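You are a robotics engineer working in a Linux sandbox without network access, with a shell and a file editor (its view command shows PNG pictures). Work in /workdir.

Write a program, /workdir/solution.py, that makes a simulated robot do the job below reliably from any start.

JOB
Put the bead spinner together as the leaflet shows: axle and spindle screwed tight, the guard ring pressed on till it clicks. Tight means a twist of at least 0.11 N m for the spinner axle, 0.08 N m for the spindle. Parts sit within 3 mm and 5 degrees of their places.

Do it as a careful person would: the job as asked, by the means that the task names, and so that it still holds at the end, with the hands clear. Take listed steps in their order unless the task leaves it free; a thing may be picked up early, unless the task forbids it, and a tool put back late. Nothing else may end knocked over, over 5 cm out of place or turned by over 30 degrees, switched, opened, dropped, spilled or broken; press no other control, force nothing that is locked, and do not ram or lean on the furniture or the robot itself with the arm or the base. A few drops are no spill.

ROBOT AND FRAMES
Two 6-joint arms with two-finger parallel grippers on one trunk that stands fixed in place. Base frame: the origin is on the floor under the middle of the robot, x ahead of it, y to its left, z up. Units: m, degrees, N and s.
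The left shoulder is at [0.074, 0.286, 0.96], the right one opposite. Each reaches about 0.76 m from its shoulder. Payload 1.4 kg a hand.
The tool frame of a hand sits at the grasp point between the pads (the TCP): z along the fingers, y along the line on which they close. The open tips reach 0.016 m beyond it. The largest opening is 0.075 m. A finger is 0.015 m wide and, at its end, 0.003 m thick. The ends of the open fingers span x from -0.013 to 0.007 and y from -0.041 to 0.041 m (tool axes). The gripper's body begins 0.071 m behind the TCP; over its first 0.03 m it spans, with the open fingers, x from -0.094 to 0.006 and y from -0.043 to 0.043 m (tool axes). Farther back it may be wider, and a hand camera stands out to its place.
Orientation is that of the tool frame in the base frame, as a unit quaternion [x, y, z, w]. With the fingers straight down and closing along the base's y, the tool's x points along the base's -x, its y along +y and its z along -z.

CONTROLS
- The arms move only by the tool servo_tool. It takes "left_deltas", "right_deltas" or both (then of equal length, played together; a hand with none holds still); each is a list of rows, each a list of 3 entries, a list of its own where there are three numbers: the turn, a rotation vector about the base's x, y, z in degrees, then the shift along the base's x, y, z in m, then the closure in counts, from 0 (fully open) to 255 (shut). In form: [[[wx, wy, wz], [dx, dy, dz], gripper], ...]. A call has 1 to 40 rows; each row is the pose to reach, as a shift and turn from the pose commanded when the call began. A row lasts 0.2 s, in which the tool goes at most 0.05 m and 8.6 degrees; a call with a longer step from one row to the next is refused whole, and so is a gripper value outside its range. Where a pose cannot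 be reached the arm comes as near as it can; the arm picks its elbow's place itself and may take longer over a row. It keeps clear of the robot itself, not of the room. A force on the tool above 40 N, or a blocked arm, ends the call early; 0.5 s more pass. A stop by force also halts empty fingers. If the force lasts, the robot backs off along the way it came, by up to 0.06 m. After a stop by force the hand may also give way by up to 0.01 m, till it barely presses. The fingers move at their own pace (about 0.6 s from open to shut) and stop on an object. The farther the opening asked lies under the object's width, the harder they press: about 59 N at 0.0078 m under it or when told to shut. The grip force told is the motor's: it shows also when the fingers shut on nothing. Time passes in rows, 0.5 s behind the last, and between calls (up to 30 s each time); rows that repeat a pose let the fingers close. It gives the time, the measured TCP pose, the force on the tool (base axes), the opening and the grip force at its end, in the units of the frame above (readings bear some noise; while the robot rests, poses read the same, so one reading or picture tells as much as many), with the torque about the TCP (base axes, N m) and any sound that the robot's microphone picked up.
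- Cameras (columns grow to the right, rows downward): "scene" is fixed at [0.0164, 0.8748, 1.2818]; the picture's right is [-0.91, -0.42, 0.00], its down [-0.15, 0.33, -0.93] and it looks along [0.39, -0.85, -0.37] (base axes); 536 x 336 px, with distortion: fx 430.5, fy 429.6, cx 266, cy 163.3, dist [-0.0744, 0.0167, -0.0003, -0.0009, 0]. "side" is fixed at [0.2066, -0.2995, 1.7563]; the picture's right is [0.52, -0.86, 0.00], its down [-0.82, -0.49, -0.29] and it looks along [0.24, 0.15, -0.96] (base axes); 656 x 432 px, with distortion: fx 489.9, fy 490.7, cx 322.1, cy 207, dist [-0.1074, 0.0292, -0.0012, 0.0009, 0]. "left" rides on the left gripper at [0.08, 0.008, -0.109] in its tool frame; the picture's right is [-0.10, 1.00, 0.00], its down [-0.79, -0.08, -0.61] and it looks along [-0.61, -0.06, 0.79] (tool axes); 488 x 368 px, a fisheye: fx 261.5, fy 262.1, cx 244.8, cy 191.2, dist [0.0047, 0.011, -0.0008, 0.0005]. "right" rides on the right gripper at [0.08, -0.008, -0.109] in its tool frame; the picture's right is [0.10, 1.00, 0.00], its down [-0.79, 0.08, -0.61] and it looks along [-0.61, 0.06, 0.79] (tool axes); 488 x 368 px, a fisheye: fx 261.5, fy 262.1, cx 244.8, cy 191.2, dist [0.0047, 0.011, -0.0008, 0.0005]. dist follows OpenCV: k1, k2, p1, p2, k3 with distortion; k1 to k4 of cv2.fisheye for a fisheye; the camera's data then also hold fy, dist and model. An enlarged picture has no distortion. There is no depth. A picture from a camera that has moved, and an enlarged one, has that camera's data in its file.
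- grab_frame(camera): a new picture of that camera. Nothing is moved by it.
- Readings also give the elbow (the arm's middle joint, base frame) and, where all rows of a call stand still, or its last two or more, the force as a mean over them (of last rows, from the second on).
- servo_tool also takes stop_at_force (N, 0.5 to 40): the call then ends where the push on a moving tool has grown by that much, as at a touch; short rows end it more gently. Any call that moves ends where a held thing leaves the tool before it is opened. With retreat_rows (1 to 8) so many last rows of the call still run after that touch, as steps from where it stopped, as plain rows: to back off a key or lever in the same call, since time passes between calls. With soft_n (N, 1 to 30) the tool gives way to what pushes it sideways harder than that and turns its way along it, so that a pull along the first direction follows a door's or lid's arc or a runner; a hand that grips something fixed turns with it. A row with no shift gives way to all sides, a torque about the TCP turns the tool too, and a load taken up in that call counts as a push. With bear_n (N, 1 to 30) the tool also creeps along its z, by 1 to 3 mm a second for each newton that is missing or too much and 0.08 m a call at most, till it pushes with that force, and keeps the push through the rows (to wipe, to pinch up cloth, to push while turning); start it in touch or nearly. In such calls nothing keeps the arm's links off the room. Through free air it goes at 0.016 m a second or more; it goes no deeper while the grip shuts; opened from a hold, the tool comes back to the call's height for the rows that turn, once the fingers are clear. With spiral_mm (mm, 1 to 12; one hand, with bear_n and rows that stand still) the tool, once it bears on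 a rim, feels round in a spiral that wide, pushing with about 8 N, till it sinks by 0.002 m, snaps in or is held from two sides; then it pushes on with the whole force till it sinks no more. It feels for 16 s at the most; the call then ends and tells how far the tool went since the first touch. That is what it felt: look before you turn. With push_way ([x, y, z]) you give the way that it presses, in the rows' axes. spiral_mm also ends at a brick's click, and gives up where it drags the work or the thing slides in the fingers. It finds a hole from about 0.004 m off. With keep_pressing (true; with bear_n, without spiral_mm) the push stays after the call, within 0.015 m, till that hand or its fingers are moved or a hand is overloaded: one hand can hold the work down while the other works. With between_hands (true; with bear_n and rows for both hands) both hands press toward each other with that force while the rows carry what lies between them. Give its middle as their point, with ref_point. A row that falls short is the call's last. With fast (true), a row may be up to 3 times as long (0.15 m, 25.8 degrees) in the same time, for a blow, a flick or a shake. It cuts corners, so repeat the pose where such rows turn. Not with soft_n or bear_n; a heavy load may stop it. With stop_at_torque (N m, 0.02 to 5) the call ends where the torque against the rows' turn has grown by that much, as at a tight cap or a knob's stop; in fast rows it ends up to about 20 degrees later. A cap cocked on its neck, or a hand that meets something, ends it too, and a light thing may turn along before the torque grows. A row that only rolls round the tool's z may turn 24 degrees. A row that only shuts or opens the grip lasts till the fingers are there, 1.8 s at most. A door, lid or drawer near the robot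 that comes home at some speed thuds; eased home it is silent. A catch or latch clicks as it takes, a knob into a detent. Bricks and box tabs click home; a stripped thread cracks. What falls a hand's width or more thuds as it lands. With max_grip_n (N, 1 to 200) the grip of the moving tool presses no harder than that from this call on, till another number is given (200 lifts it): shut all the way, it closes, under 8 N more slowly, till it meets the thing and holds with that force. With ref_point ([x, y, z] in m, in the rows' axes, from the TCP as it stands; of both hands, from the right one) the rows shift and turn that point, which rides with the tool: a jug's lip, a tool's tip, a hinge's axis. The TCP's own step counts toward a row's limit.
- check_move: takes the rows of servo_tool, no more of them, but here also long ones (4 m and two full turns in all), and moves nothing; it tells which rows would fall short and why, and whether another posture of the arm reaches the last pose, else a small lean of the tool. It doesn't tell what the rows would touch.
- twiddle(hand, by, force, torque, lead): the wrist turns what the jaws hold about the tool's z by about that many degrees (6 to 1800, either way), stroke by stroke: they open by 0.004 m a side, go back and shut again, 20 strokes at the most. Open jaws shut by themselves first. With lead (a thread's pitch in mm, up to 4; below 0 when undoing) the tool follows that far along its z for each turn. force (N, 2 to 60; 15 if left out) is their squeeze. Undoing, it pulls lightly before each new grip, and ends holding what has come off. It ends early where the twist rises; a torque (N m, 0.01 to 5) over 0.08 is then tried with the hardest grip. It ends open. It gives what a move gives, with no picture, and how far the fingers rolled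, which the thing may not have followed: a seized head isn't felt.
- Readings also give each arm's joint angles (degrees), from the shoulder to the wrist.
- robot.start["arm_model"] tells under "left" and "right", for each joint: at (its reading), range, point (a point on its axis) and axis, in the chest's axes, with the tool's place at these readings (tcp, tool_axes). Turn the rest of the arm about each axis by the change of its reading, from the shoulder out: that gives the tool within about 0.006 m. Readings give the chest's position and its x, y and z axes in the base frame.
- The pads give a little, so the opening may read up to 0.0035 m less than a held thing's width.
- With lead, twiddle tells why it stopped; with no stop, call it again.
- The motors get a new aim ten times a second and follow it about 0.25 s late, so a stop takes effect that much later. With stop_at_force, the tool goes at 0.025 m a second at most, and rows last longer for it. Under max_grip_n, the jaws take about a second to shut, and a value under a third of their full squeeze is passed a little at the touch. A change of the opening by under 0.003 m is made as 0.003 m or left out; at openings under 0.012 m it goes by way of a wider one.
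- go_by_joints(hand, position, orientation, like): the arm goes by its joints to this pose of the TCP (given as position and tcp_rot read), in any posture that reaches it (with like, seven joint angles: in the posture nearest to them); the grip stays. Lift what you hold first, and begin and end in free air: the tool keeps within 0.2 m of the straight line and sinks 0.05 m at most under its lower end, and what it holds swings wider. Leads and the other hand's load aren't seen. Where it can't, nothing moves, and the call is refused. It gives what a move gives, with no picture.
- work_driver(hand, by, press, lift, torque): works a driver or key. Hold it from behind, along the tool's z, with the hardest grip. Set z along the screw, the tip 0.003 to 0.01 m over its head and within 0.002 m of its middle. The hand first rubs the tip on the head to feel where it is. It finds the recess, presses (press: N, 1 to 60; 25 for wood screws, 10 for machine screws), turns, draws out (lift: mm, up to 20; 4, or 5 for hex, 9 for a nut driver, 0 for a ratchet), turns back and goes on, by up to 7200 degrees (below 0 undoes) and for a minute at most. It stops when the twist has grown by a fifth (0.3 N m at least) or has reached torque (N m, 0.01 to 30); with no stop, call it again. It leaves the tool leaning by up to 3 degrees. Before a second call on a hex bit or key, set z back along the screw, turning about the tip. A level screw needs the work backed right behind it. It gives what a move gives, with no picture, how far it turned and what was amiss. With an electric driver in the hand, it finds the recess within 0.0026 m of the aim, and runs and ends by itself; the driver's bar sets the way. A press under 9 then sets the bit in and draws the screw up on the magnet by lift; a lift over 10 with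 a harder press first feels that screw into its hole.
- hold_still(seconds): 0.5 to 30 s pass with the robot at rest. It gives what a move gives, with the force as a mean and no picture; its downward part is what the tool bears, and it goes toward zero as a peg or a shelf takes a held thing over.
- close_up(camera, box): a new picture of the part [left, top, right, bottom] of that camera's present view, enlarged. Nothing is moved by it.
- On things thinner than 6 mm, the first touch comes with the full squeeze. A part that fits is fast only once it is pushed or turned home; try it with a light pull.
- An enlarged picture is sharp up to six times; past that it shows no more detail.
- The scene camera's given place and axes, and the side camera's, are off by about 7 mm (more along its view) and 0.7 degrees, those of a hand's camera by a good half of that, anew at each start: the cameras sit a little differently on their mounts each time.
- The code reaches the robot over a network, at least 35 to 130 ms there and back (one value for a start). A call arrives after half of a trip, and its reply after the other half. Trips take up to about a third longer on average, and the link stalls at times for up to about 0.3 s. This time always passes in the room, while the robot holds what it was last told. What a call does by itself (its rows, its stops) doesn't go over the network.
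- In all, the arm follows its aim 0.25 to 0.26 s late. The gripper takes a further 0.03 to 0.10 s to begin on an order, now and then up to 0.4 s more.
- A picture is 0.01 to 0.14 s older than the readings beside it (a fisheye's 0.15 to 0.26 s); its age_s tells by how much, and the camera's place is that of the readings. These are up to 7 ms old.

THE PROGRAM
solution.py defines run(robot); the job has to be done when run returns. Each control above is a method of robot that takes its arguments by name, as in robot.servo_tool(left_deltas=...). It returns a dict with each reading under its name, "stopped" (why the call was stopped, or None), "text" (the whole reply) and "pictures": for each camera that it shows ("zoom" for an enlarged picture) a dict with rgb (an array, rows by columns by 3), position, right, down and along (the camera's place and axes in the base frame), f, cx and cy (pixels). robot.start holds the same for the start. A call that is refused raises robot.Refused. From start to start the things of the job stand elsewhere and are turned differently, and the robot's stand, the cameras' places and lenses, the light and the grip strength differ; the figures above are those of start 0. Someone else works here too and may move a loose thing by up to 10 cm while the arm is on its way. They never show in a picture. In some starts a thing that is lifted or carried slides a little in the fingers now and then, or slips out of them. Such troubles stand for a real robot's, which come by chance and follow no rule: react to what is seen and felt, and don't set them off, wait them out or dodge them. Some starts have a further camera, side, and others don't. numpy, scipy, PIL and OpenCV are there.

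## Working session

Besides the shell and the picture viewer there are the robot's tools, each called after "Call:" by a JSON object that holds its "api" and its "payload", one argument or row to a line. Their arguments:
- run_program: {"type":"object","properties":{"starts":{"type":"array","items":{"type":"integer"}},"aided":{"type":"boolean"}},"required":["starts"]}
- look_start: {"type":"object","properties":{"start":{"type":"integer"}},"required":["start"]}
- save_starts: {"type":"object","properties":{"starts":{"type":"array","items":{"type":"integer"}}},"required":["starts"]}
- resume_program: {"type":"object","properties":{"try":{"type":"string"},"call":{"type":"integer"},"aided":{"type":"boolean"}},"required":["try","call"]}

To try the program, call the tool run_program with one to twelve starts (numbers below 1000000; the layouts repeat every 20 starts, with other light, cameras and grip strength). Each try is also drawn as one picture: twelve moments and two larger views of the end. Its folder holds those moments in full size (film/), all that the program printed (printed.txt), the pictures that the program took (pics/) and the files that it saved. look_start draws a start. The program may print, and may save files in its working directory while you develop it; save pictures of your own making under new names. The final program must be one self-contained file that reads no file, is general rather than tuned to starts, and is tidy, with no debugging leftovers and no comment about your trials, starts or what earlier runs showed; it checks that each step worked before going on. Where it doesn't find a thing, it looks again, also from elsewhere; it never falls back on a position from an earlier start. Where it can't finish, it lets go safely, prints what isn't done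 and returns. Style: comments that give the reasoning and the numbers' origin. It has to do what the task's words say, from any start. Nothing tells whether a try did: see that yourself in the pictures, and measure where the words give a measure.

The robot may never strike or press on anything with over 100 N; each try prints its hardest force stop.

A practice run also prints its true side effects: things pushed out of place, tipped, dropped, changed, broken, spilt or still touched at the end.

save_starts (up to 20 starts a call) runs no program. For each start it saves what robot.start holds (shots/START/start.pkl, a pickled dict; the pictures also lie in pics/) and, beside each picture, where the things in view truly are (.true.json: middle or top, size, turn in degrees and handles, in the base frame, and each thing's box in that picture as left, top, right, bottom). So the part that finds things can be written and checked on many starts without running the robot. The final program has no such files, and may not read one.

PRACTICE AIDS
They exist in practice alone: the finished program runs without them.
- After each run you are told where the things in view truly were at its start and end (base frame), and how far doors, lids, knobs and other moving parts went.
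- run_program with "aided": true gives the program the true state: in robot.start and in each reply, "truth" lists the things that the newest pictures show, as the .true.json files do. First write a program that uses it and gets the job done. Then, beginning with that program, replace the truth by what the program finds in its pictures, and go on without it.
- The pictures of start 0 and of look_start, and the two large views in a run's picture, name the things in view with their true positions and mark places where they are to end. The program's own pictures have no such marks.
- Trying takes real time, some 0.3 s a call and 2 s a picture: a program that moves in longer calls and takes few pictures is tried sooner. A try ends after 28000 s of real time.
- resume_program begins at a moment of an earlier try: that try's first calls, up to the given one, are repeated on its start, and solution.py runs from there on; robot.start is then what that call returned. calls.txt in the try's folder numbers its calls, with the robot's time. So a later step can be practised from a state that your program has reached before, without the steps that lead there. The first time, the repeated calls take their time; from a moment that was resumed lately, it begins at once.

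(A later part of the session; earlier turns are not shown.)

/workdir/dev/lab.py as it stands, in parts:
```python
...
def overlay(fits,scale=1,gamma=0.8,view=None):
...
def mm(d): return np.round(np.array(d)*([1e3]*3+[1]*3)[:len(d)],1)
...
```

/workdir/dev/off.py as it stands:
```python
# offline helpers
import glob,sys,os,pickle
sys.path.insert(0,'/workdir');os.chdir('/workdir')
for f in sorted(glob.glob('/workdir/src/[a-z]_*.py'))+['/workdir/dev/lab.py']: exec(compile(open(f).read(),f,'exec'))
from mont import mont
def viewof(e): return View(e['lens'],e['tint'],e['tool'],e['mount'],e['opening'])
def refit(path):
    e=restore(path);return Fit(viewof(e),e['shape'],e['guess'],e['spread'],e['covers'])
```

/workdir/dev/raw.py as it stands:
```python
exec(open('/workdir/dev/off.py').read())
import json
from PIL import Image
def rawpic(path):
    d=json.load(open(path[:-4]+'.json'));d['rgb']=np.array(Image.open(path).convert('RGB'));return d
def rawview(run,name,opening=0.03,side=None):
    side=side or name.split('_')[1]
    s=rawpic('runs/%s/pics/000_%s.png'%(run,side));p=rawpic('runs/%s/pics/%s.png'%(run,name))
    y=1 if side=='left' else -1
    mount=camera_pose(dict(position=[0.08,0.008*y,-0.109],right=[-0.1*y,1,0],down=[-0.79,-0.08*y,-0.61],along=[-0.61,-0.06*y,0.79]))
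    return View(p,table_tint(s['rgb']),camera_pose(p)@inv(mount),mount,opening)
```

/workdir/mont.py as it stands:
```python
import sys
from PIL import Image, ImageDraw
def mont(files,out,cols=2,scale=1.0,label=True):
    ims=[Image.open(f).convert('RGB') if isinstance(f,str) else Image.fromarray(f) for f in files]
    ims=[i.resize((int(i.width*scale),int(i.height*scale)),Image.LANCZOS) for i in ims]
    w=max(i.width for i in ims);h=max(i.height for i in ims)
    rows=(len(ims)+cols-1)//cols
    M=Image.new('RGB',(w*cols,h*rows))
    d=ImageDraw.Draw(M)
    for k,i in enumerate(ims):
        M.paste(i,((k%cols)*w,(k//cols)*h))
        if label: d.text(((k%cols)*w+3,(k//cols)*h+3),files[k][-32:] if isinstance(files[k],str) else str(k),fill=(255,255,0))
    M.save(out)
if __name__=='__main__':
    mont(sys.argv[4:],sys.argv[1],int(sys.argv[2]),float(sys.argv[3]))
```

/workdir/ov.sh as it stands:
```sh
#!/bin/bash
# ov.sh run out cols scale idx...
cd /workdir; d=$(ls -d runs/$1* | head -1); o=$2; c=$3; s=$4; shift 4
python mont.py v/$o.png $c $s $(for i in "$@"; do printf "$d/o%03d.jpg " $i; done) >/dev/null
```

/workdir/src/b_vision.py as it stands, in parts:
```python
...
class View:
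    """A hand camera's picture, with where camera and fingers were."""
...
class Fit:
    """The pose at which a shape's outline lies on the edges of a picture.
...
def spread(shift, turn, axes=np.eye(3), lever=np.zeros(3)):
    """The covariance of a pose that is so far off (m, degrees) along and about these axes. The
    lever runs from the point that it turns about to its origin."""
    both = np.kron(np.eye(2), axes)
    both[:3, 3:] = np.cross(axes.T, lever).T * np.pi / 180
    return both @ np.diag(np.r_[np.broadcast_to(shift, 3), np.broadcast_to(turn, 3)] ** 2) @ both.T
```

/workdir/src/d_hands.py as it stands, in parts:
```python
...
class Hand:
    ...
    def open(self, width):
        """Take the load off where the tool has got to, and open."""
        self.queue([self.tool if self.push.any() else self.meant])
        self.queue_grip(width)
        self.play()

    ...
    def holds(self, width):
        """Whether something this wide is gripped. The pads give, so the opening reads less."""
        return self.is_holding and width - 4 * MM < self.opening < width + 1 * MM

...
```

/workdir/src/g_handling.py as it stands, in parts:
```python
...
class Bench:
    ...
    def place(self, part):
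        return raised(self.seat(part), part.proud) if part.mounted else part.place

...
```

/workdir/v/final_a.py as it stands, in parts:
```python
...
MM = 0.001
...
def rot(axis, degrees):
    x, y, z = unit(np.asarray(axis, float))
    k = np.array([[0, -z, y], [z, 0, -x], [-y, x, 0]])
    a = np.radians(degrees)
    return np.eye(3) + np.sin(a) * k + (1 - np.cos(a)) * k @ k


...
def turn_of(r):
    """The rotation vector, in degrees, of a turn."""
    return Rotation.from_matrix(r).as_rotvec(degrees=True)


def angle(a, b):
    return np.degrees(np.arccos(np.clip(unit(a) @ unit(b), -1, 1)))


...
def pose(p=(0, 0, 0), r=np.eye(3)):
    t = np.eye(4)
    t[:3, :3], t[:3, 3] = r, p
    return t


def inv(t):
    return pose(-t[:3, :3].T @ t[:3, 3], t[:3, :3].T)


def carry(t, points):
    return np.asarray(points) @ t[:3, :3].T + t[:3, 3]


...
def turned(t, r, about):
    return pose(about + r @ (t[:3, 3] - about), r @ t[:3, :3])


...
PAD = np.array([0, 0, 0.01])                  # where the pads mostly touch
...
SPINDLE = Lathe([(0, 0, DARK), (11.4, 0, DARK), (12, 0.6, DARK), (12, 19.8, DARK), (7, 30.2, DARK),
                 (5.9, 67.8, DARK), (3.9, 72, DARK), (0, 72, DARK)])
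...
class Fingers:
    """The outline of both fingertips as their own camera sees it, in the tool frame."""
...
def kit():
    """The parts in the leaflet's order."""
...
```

```bash
cd /workdir; cat lg.sh; sed -n '/STEP 5/,$p' runs/064_start304/log.txt | grep -v " sight " | cut -c1-210 | head -50; echo; for s in 252 255; do echo == $s; grep "HOOK\|MOVE\|TROUBLE" runs/064_start$s/log.txt | cut -c1-200; done
```

```text
#!/bin/bash
# lg.sh RUN_startS [pattern] : log without pictures
grep -v "SAID stops so far: [0-9]*$" /workdir/runs/$1/log.txt | grep -E "${2:-.}" | cut -c1-${3:-200}
 232  430.4 STEP 5 lay the spindle ready
 234  435.6 INSPECTED spindle [ 394.  -298.1  749.9] 163 96 T:pindle [0.388, -0.292] y105 t97 z0.731
 238  442.9   o068 r SPINDLE 0.98/168 s1.2 [ 1.7  2.8 -2.7 -0.8 -1.5  0.2]
 240  444.7   o069 r SPINDLE 0.98/191 s0.6 [-0.  -0.7  0.4  0.6  1.  -0. ]
 241  447.0 AT spindle right hd -16 lean 7 room 57 miss [ 0.  -0.5 -0.7]
 242  449.0 shut right 0.0122
 243  451.4 FAKE SWING
 247  458.9 SAID stopped in row 3 (right hand): the held thing left the tool; the commanded pose is now the measured one
 247  458.9 TROUBLE stopped in row 3 (right hand): the held thing left the tool; the commanded pose is now the measured one [('lay_spindle_ready', 1976), ('lay_ready', 1678), ('lay_anew', 1719), ('lay', 2311), 
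 249  462.3 SAID heard: thud, thud
 263  489.3 FOUND foot [ 540.7 -104.6] -94 rack [ 523.3 -235.3] bowl (576, 109, 769, 0, 0) d ring (449, 66, 752, 0, 0) pindle (693, -216, 746, 115, 97) needle (610, -236, 772, 0, 0)
 265  498.2 INSPECTED spindle [ 714.  -219.7  776. ] 0 0 T:pindle [0.244, -0.328] y119 t97 z-0.01
 265  498.2 TROUBLE no arm has room at the spindle [('lay_spindle_ready', 1976), ('lay_ready', 1678), ('lay_anew', 1720)]
 268  503.8 TROUBLE the spindle is not where it should be [('lay_spindle_ready', 1971), ('locate', 1854), ('new', 2249), ('inspect', 1517), ('lose', 1609)]
 279  528.8 FOOT CANDIDATE [ 541.8 -101.1] 0.005
 283  535.0 FOUND foot [ 541.7 -105.1] -94 rack [ 525.3 -236.4] bowl (577, 113, 769, 0, 0) d ring (450, 65, 752, 0, 0) pindle (688, -34, 750, -104, 96) needle (610, -236, 772, 0, 0)
 285  543.9 TROUBLE the spindle is not where it should be [('lay_spindle_ready', 1971), ('locate', 1854), ('new', 2249), ('inspect', 1517), ('lose', 1609)]
 300  575.7 FOUND foot [ 541.2 -103.8] -95 rack [ 526.5 -235.7] bowl (577, 109, 769, 0, 0) d ring (450, 66, 752, 0, 0) pindle (688, -33, 750, -105, 95) needle (612, -235, 769, 0, 0)
 303  590.6 TROUBLE no camera gets near enough [('lay_spindle_ready', 1971), ('locate', 1854), ('new', 2249), ('inspect', 1497), ('hand_over', 1483), ('cheapest', 1319)]
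 304  593.0 TROUBLE no camera gets near enough [('lay_spindle_ready', 1971), ('locate', 1854), ('new', 2249), ('inspect', 1497), ('hand_over', 1483), ('cheapest', 1319)]
 305  594.8 TROUBLE no camera gets near enough [('lay_spindle_ready', 1971), ('locate', 1854), ('new', 2249), ('inspect', 1497), ('hand_over', 1483), ('cheapest', 1319)]
 306  596.7 TROUBLE no camera gets near enough [('lay_spindle_ready', 1971), ('locate', 1854), ('new', 2249), ('inspect', 1497), ('hand_over', 1483), ('cheapest', 1319)]
 319  619.9 FOUND foot [ 541.7 -104.5] -94 rack [ 524.6 -235.2] bowl (577, 108, 769, 0, 0) d ring (449, 65, 752, 0, 0) pindle (686, -33, 748, -103, 95) needle (611, -236, 772, 0, 0)
 321  627.7 TROUBLE the spindle is not where it should be [('lay_spindle_ready', 1971), ('locate', 1854), ('new', 2249), ('inspect', 1517), ('lose', 1609)]
 336  659.6 FOUND foot [ 542.1 -104.1] -95 rack [ 524.6 -235.4] bowl (578, 109, 769, 0, 0) d ring (451, 66, 752, 0, 0) pindle (689, -34, 749, -105, 96) needle (609, -235, 773, 0, 0)
 338  668.3 TROUBLE the spindle is not where it should be [('lay_spindle_ready', 1971), ('locate', 1854), ('new', 2249), ('inspect', 1517), ('lose', 1609)]
 353  699.4 FOUND foot [ 541.6 -104.3] -95 rack [ 526.6 -236.2] bowl (578, 108, 769, 0, 0) d ring (451, 65, 752, 0, 0) pindle (688, -33, 750, -105, 95) needle (612, -236, 769, 0, 0)
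 355  707.9 TROUBLE the spindle is not where it should be [('lay_spindle_ready', 1971), ('locate', 1854), ('new', 2249), ('inspect', 1517), ('lose', 1609)]
 370  739.2 FOUND foot [ 541.7 -105.5] -94 rack [ 524.1 -236.3] bowl (577, 107, 769, 0, 0) d ring (450, 64, 752, 0, 0) pindle (693, -216, 746, 115, 97) needle (610, -237, 772, 0, 0)
 372  747.4 TROUBLE the spindle is not where it should be [('lay_spindle_ready', 1971), ('locate', 1854), ('new', 2249), ('inspect', 1517), ('lose', 1609)]
 387  778.8 FOUND foot [ 542.6 -104.5] -95 rack [ 525.3 -235.9] bowl (579, 108, 769, 0, 0) d ring (451, 65, 752, 0, 0) pindle (689, -35, 750, -105, 96) needle (608, -234, 773, 0, 0)
 387  778.8 DUMP end

== 252
 501 1012.9 HOOK 195.0 world -165.0 T:needle [0.598, -0.129] y109 t0 z0.744 T:r foot [0.561, 0.037] y-98 t0 z0.74
 501 1012.9 MOVE right lean 45 (1, False, 6)
 516 1043.3 HOOK 249.3 world -110.7 T:needle [0.603, -0.134] y160 t0 z0.744 T:r foot [0.561, 0.037] y-98 t0 z0.74
 516 1043.3 MOVE right lean 57 (34, True, np.float64(18.072076055717115))
 553 1102.6 HOOK 87.5 world -11.0 T:needle [0.558, -0.026] y-99 t0 z0.745 T:r foot [0.561, 0.037] y-98 t0 z0.74
 553 1102.6 MOVE right lean 57 (18, True, np.float64(18.24727951904594))
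 574 1148.1 HOOK 93.0 world -5.5 T:needle [0.558, -0.026] y-95 t0 z0.745 T:r foot [0.561, 0.037] y-98 t0 z0.74
 574 1148.1 MOVE right lean 57 (18, True, np.float64(17.696427494795593))
 596 1194.0 HOOK 96.1 world -2.4 T:needle [0.559, -0.026] y-91 t0 z0.745 T:r foot [0.561, 0.037] y-98 t0 z0.74
 596 1194.0 MOVE right lean 57 (19, True, np.float64(18.390312399632016))
 615 1237.6 HOOK 96.3 world -2.2 T:needle [0.558, -0.026] y-90 t0 z0.745 T:r foot [0.56, 0.037] y-99 t0 z0.74
 615 1237.6 MOVE right lean 57 (19, True, np.float64(18.36749835426577))
 639 1286.6 HOOK 95.8 world -2.8 T:needle [0.557, -0.026] y-92 t0 z0.745 T:r foot [0.56, 0.037] y-99 t0 z0.74
 639 1286.6 MOVE right lean 57 (19, True, np.float64(18.42313693520731))
 659 1331.3 HOOK 96.0 world -2.7 T:needle [0.558, -0.025] y-91 t0 z0.745 T:r foot [0.56, 0.037] y-99 t0 z0.74
 659 1331.3 MOVE right lean 57 (19, True, np.float64(18.40498146350195))
 671 1359.4 TROUBLE the needle's hook does not stay as the leaflet shows it [('stand_needle', 2123)]
 679 1376.2 HOOK 90.7 world -8.3 T:needle [0.557, -0.026] y-96 t0 z0.745 T:r foot [0.56, 0.037] y-99 t0 z0.74
== 255
 239  449.3 TROUBLE the spindle is not where it should be [('lay_spindle_ready', 1976), ('lay_ready', 1678), ('lay_anew', 1719), ('lay', 2311), ('lay_down', 1732), ('lose', 1609)]
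 340  598.6 TROUBLE stopped in row 2 (right hand): the arm was blocked (hand on something outside); the commanded pose is now the measured one [('new', 2249), ('press', 884), ('new', 2249), ('play', 8
 341  600.4 TROUBLE the guard ring did not click [('press_ring_on', 2005)]
 472  970.9 TROUBLE the spindle is not where it should be [('screw_on_spindle', 2032), ('new', 2249), ('approach', 1598), ('lose', 1609)]
 538 1070.3 HOOK 193.5 world -166.5 T:needle [0.576, -0.188] y105 t0 z0.744 T:r foot [0.55, -0.043] y-89 t0 z0.74
 538 1070.3 MOVE right lean 45 (1, False, 7)
 558 1105.2 HOOK 256.2 world -103.8 T:needle [0.584, -0.196] y166 t0 z0.744 T:r foot [0.55, -0.043] y-89 t0 z0.74
 558 1105.2 MOVE right lean 57 (33, True, np.float64(16.376445136913617))
 613 1174.2 HOOK 88.3 world -1.4 T:needle [0.558, -0.106] y-93 t0 z0.745 T:r foot [0.549, -0.043] y-89 t0 z0.74
```

```bash
cd /workdir; grep -h "felt down\|FOOT CAND\|FAKE" runs/064_start*/log.txt | cut -c1-120 | head -50; for s in 253 254 256 258 261; do echo == $s; grep "TROUBLE" runs/064_start$s/log.txt | cut -c1-260; done
```

```text
  12   21.8 FOOT CANDIDATE [522.3 -64.4] 0.032
  16   29.1 FOOT CANDIDATE [504.9 -63.7] 0.007
  37   80.7 felt down True [-0.8 -0.8  0.8] [-0.9, -0.6, -0.3]
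 289  528.4 FAKE SWING
 294  536.7 felt down False [ 0.2  0.9 17.6] [-2.2, -2.1, 13.9]
 309  567.9 FOOT CANDIDATE [500.3 -70.1] 0.007
   9   14.2 FOOT CANDIDATE [491.4 -66.3] 0.032
 276  489.3 FAKE SWING
 281  500.1 felt down False [-1.1 -0.4 15.1] [-3.9, -0.9, 14.1]
  12   22.6 FOOT CANDIDATE [569.2 -32.7] 0.013
  16   28.8 FOOT CANDIDATE [559.9 -44.6] 0.006
 233  439.2 FAKE SWING
 237  445.4 felt down False [ 0.4 -0.6 20.2] [-0.8, 0.3, 4.5]
  14   26.9 FOOT CANDIDATE [427.3  33.6] 0.007
  32   71.5 felt down True [-0.6 -0.2 -0.1] [-0.1, -0.4, 0.8]
  52  111.3 felt down True [ 0.3 -0.8  0.2] [-0.4, 0.9, 0.0]
 308  572.5 FAKE SWING
 312  579.3 felt down False [-0.2 -0.2 19.6] [-2.9, 0.3, 11.7]
 355  658.4 FOOT CANDIDATE [423.8  42.8] 0.005
  12   23.4 FOOT CANDIDATE [556.2 -10.9] 0.015
  12   24.6 FOOT CANDIDATE [479.5  83.3] 0.042
  35   73.1 felt down True [0.8 0.5 0.4] [0.5, -0.8, 0.0]
 265  508.6 FAKE SWING
 269  516.2 felt down False [-0.2 -0.9 21.2] [0.4, 0.6, 4.2]
 276  527.7 FOOT CANDIDATE [467.9  49.7] 0.006
  14   25.0 FOOT CANDIDATE [551.  -80.6] 0.009
  12   22.5 FOOT CANDIDATE [510.  -35.5] 0.006
 274  503.1 FOOT CANDIDATE [501.5 -21. ] 0.007
  16   27.9 FOOT CANDIDATE [552.1 -94.8] 0.015
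  32   68.7 FOOT CANDIDATE [ 541.9 -101. ] 0.014
 243  451.4 FAKE SWING
 279  528.8 FOOT CANDIDATE [ 541.8 -101.1] 0.005
== 253
 296  540.7 TROUBLE the spindle is not where it should be [('lay_spindle_ready', 1976), ('lay_ready', 1678), ('lay_anew', 1719), ('lay', 2311), ('lay_down', 1732), ('lose', 1609)]
== 254
 283  504.1 TROUBLE the spindle is not where it should be [('lay_spindle_ready', 1976), ('lay_ready', 1678), ('lay_anew', 1719), ('lay', 2311), ('lay_down', 1732), ('lose', 1609)]
== 256
 314  583.0 TROUBLE the spindle is not where it should be [('lay_spindle_ready', 1976), ('lay_ready', 1678), ('lay_anew', 1719), ('lay', 2311), ('lay_down', 1732), ('lose', 1609)]
 342  634.7 TROUBLE stopped in row 4 (left hand): the held thing left the tool; the commanded pose is now the measured one [('set_bowl', 1980), ('mount', 1870), ('put_in', 1782), ('travel', 1419), ('follow', 874), ('new', 2249), ('play', 855)]
== 258
 271  520.3 TROUBLE the spindle is not where it should be [('lay_spindle_ready', 1976), ('lay_ready', 1678), ('lay_anew', 1719), ('lay', 2311), ('lay_down', 1732), ('lose', 1609)]
== 261
 542 1101.3 TROUBLE the needle is not where it should be [('stand_needle', 2116), ('take', 1622), ('shut_on', 1617), ('lose', 1609)]
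```

```bash
cd /workdir; grep TROUBLE runs/064_start304/log.txt | head -1 | cut -c130-; grep -A4 -E "^--- 24[2-9] " runs/064_start304/replies.txt | grep -E "^---|right_position" | cut -c1-200; grep -E -A22 "^--- 24[3-7] " runs/064_start304/replies.txt | grep -E "^---|right_pos|right_tcp|right_wrist_force|right_gripper" | cut -c1-200; for s in 258 255 ; do grep "HOOK\|hookview" runs/064_start$s/log.txt | tail -4| cut -c1-200; done; grep -B12 TROUBLE runs/064_start261/log.txt | cut -c1-170
```

```text
y_spindle_ready', 1976), ('lay_ready', 1678), ('lay_anew', 1719), ('lay', 2311), ('lay_down', 1726), ('new', 2249), ('feel_down', 910), ('go', 892), ('follow', 874), ('new', 2249), ('play', 855)]
--- 242 servo_tool {'right_deltas': (3, array([-0.2, -0.3, -0. ]), array([ 1.2, -0. ,  2.2]), 255), 'max_grip_n': 30}
--- 243 servo_tool {'right_deltas': (9, array([-0.4, -0.3,  0.3]), array([ 1. ,  0.6, 37.6]), 255)}
--- 244 servo_tool {'right_deltas': (13, array([ -1.1,   3.6, -74.2]), array([ 46.7, -16.2, -10.4]), 255)}
--- 245 servo_tool {'right_deltas': (4, array([-0.2, -0.4, -0.3]), array([  0.3,  -0.9, -11.8]), 255)}
--- 246 servo_tool {'right_deltas': (4, array([-0.1,  0.1,  0.1]), array([ -1.1,  -0.2, -12.1]), 255)}
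--- 247 servo_tool {'right_deltas': (4, array([-0.4,  0.4,  0.1]), array([ -1.8,  -1.1, -15.8]), 255)}
--- 248 servo_tool {'right_deltas': (4, array([-0.,  0.,  0.]), array([-0.,  0.,  0.]), 204)}
--- 249 servo_tool {'right_deltas': (6, array([-0. ,  0. , -0.2]), array([-1.1, -0.7, 52.2]), 204)}
--- 243 servo_tool {'right_deltas': (9, array([-0.4, -0.3,  0.3]), array([ 1. ,  0.6, 37.6]), 255)}
right_position: [0.3754, -0.2863, 0.7923]
right_tcp_rot: [0.144, 0.989, 0.005, 0.046]
right_wrist_force: [-0.3, -0.4, -1.0]
right_gripper_width: 0.0115
--- 244 servo_tool {'right_deltas': (13, array([ -1.1,   3.6, -74.2]), array([ 46.7, -16.2, -10.4]), 255)}
right_position: [0.4251, -0.3001, 0.7857]
right_tcp_rot: [0.706, 0.707, -0.037, 0.015]
right_wrist_force: [-2.0, -0.2, 0.6]
right_gripper_width: 0.0115
--- 245 servo_tool {'right_deltas': (4, array([-0.2, -0.4, -0.3]), array([  0.3,  -0.9, -11.8]), 255)}
right_position: [0.4267, -0.3012, 0.7753]
right_tcp_rot: [0.71, 0.703, -0.035, 0.018]
right_wrist_force: [0.2, 0.2, 1.0]
right_gripper_width: 0.0115
--- 246 servo_tool {'right_deltas': (4, array([-0.1,  0.1,  0.1]), array([ -1.1,  -0.2, -12.1]), 255)}
right_position: [0.4268, -0.3, 0.7683]
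right_tcp_rot: [0.71, 0.703, -0.031, 0.018]
right_wrist_force: [-2.1, 0.5, 3.7]
right_gripper_width: 0.0119
--- 247 servo_tool {'right_deltas': (4, array([-0.4,  0.4,  0.1]), array([ -1.8,  -1.1, -15.8]), 255)}
right_position: [0.446, -0.2983, 0.7686]
right_tcp_rot: [0.709, 0.703, -0.002, 0.043]
right_wrist_force: [1.0, -0.2, -1.4]
right_gripper_width: 0.0
--- 248 servo_tool {'right_deltas': (4, array([-0.,  0.,  0.]), array([-0.,  0.,  0.]), 204)}
 604 1232.3 HOOK 87.6 world -6.3 T:needle [0.476, -0.006] y-90 t0 z0.745 T:r foot [0.472, 0.057] y-93 t0 z0.74
 623 1267.9 hookview 94.5 13.3 4.4 hd 35
 627 1279.6 hookview 87.0 10.3 4.5 hd -38
 627 1279.6 HOOK 90.7 world -3.2 T:needle [0.476, -0.005] y-88 t0 z0.745 T:r foot [0.472, 0.057] y-93 t0 z0.74
 558 1105.2 HOOK 256.2 world -103.8 T:needle [0.584, -0.196] y166 t0 z0.744 T:r foot [0.55, -0.043] y-89 t0 z0.74
 610 1170.1 hookview 88.5 11.8 4.2 hd 22
 613 1174.2 hookview 88.5 15.3 4.2 hd 71
 613 1174.2 HOOK 88.3 world -1.4 T:needle [0.558, -0.106] y-93 t0 z0.745 T:r foot [0.549, -0.043] y-89 t0 z0.74
 523 1063.0 AT needle right hd 9 lean 30 room 73 miss [ 1.4 -0.2  2.1]
 524 1067.3 shut right 0.0109
 529 1076.8   o120 r NEEDLE 0.88/60 s2.9 [ 4.1  4.8 -5.3  0.  -1.2  0. ]
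 529 1076.8 hookview 234.0 8.1 1.8 hd 8
 531 1080.7   o121 r NEEDLE 0.52/67 s0.6 [-0.2  3.7  0.   0.  -0.   0. ]
 531 1080.7 hookview 280.5 5.1 3.6 hd 58
 531 1080.7 HOOK 234.0 world -126.0 T:needle [0.549, -0.242] y140 t0 z0.744 T:r foot [0.503, -0.031] y-89 t0 z0.74
 531 1080.7 MOVE right lean 55 (32, True, np.float64(17.59825420216622))
 535 1090.0   o122 r NEEDLE 0.82/78 s1.4 [-1.5 -6.2 -2.9 -0.  -0.2 -0. ]
 538 1093.3   o123 r NEEDLE 1.00/108 s1.9 [ 3.2 -3.8 -0.9 -0.1  0.6  0. ]
 540 1096.6 AT needle right hd -39 lean 55 room 42 miss [-1.   0.4 -0.7]
 541 1099.5 shut right 0.0139
 542 1101.3 TROUBLE the needle is not where it should be [('stand_needle', 2116), ('take', 1622), ('shut_on', 1617), ('lose', 1609)]
```

```bash
cd /workdir; for f in runs/06[24]_start*/log.txt; do grep -A1 "AT spindle" $f | grep -B1 "shut" | grep -v "^--" | head -4| awk -v f=$(basename $(dirname $f)) '/AT/{a=$5" "$7" "$9" "$13$14$15$16} /shut/{printf "%s: %s w=%s | ", f,a,$5}'; echo; done | cut -c1-200; ./ov.sh 064_start304 a 2 1.2 68 69
```

```text
062_start230: right 125 3 [-0.6-0.1-1.7] w=0.0119 | 062_start230: right 104 21 [-1.3-1.-2.9] w=0.0117 | 
062_start231: right 48 3 [-0.10.3-0.8] w=0.012 | 062_start231: right 105 21 [-0.1-0.8-1.6] w=0.0118 | 
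062_start232: right 138 21 [0.20.4-0.7] w=0.0119 | 
062_start233: right 62 7 [0.1-0.2-1.1] w=0.0125 | 062_start233: left -150 21 [0.60.2-1.2] w=0.0119 | 
062_start234: right 79 3 [0.11.6-7.5] w=0.0119 | 062_start234: right 107 21 [-0.8-0.1-3.6] w=0.0117 | 
062_start235: right 108 3 [-0.1-0.80.6] w=0.012 | 062_start235: right 135 21 [-0.9-1.1-2.] w=0.0117 | 
062_start236: left -50 7 [0.31.0.3] w=0.012 | 062_start236: left 75 21 [0.2-0.-0.3] w=0.012 | 
062_start237: left 102 21 [-0.10.4-0.8] w=0.012 | 
062_start238: left 22 3 [-0.40.6-0.4] w=0.012 | 062_start238: right -44 21 [0.80.3-2.1] w=0.012 | 
062_start239: left 81 21 [0.8-0.1-0.7] w=0.0118 | 
062_start240: right 85 21 [-0.1-0.-2.3] w=0.0117 | 
062_start241: right -32 21 [0.3-0.4-2.3] w=0.012 | 
064_start252: right 139 21 [-0.0.10.] w=0.0118 | 
064_start253: right 63 7 [0.0.2-1.6] w=0.0125 | 064_start253: left -150 21 [0.5-1.3-0.5] w=0.0118 | 
064_start254: right -18 3 [1.30.7-3.1] w=0.0118 | 064_start254: right 119 21 [-0.50.4-4.2] w=0.0118 | 
064_start255: right 108 3 [0.6-0.5-0.9] w=0.0119 | 064_start255: right 133 21 [0.3-0.30.5] w=0.0119 | 
064_start256: left -50 7 [0.40.5-0.2] w=0.0122 | 064_start256: left 74 21 [0.1-0.8-0.8] w=0.0117 | 
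064_start257: left 101 21 [0.6-0.50.3] w=0.012 | 
064_start258: left 23 3 [-0.6-0.90.8] w=0.0119 | 064_start258: right -43 21 [-0.4-0.0.2] w=0.0119 | 
064_start259: left 81 21 [0.40.3-2.1] w=0.0117 | 
064_start260: right 84 21 [0.90.7-0.7] w=0.0118 | 
064_start261: right -31 21 [-0.6-1.8-4.4] w=0.0119 | 
064_start304: right -16 7 [0.-0.5-0.7] w=0.0122 | 
064_start307: left -124 21 [0.20.4-1.9] w=0.0117 | 
```

View /workdir/v/a.png

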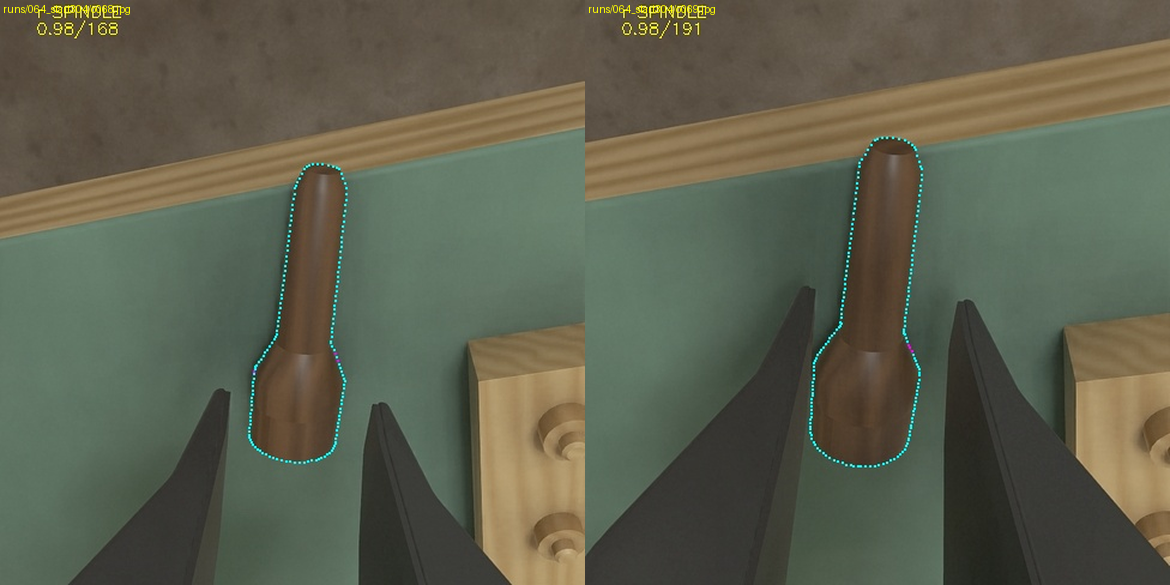

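```bash
cd /workdir; cat > dev/t57.py <<'E'
exec(open('/workdir/dev/raw.py').read())
sp=kit()[6];ims=[]
held=[h for h in sp.holds[0][1]]
for n in ('420_right','422_right','424_right'):
    v=rawview('063_start304',n,0.0115)
    f=Fit(View(v.lens,v.tint,np.eye(4),v.mount,None),Fingers(0.0115),pose(),spread(4*MM,0.3));cam=v.camera;v.mount=inv(f.pose)@v.mount
    h=min(held,key=lambda h:angle(h[:3,2],X));print(h[:3,2],f.support)
    T=v.tool
    def fit_near(place,slide,sway): return Fit(v,SPINDLE,place,spread([slide,0.7*MM,slide],[1.5,sway,1.5],T[:3,:3],place[:3,3]-carry(T,PAD)))
    fs=[]
    for sw in (-90,-60,-30,0,30,60,90):
        g=fit_near(fit_near(turned(T@h,rot(T[:3,1],sw),carry(T,PAD)),6*MM,20).pose,2*MM,3);fs.append(g)
        hh=inv(T)@g.pose
        print(n,sw,'%.2f/%d'%(g.support,g.count),'swing',turn_of(hh[:3,:3]@h[:3,:3].T).round(),mm(carry(inv(hh),PAD)))
    ims.append(overlay([max(fs,key=lambda g:g.support)],4)[500:1000,700:1250])
mont(ims,'v/a.png',3)
E
python dev/t57.py
```

```text
[ 1. -0. -0.] 0.7551020408163265
420_right -90 0.36/47 swing [ -1. -88.   1.] [ 1.1  3.4 39.4]
420_right -60 0.00/7 swing [ -1. -79.   0.] [-9.5  0.4 59.9]
420_right -30 0.00/7 swing [ -0. -22.   1.] [ 4.5  1.  67.1]
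420_right 0 0.53/15 swing [ 0. 24.  1.] [ 8.5  0.5 56.8]
420_right 30 0.95/22 swing [-1. 52. -1.] [ 5.1 -0.2 39.6]
420_right 60 0.92/37 swing [ 1. 50.  2.] [ 4.6 -0.4 47.6]
420_right 90 0.45/49 swing [-2. 72. -1.] [-2.2  1.  47.3]
[ 1. -0. -0.] 0.7755102040816326
422_right -90 0.33/126 swing [  -2. -153.   -9.] [-35.8   0.6  76.7]
422_right -60 0.36/25 swing [  0. -54.   0.] [-13.3  -0.4  42.2]
422_right -30 0.35/26 swing [  0. -31.  -1.] [-10.4  -1.   46. ]
422_right 0 0.62/21 swing [ 1. 42. -2.] [-1.5  2.  58.2]
422_right 30 0.30/46 swing [ 1. 21. -4.] [-16.6  -1.4  42.2]
422_right 60 0.50/22 swing [-1. 36.  1.] [ 0.8  1.5 54.1]
422_right 90 0.32/62 swing [ -3. 103.  -2.] [ 0.4  0.5 54. ]
[ 1. -0. -0.] 0.7653061224489796
424_right -90 0.24/67 swing [  -1. -129.    3.] [ 3.4 -0.9 60. ]
424_right -60 0.00/7 swing [  0. -80.  -0.] [-15.2  -0.2  60.6]
424_right -30 0.00/7 swing [ -0. -21.   0.] [ 5.1  1.  67. ]
424_right 0 0.56/9 swing [ 0. 33. -0.] [ 7.9  0.6 57. ]
424_right 30 0.80/30 swing [ 0. 50.  3.] [ 4.1 -0.8 58.1]
424_right 60 0.62/45 swing [-0. 48.  2.] [14.1  1.9 59.7]
424_right 90 0.10/97 swing [ -1. 120.  -0.] [-22.1   4.5  69. ]
```

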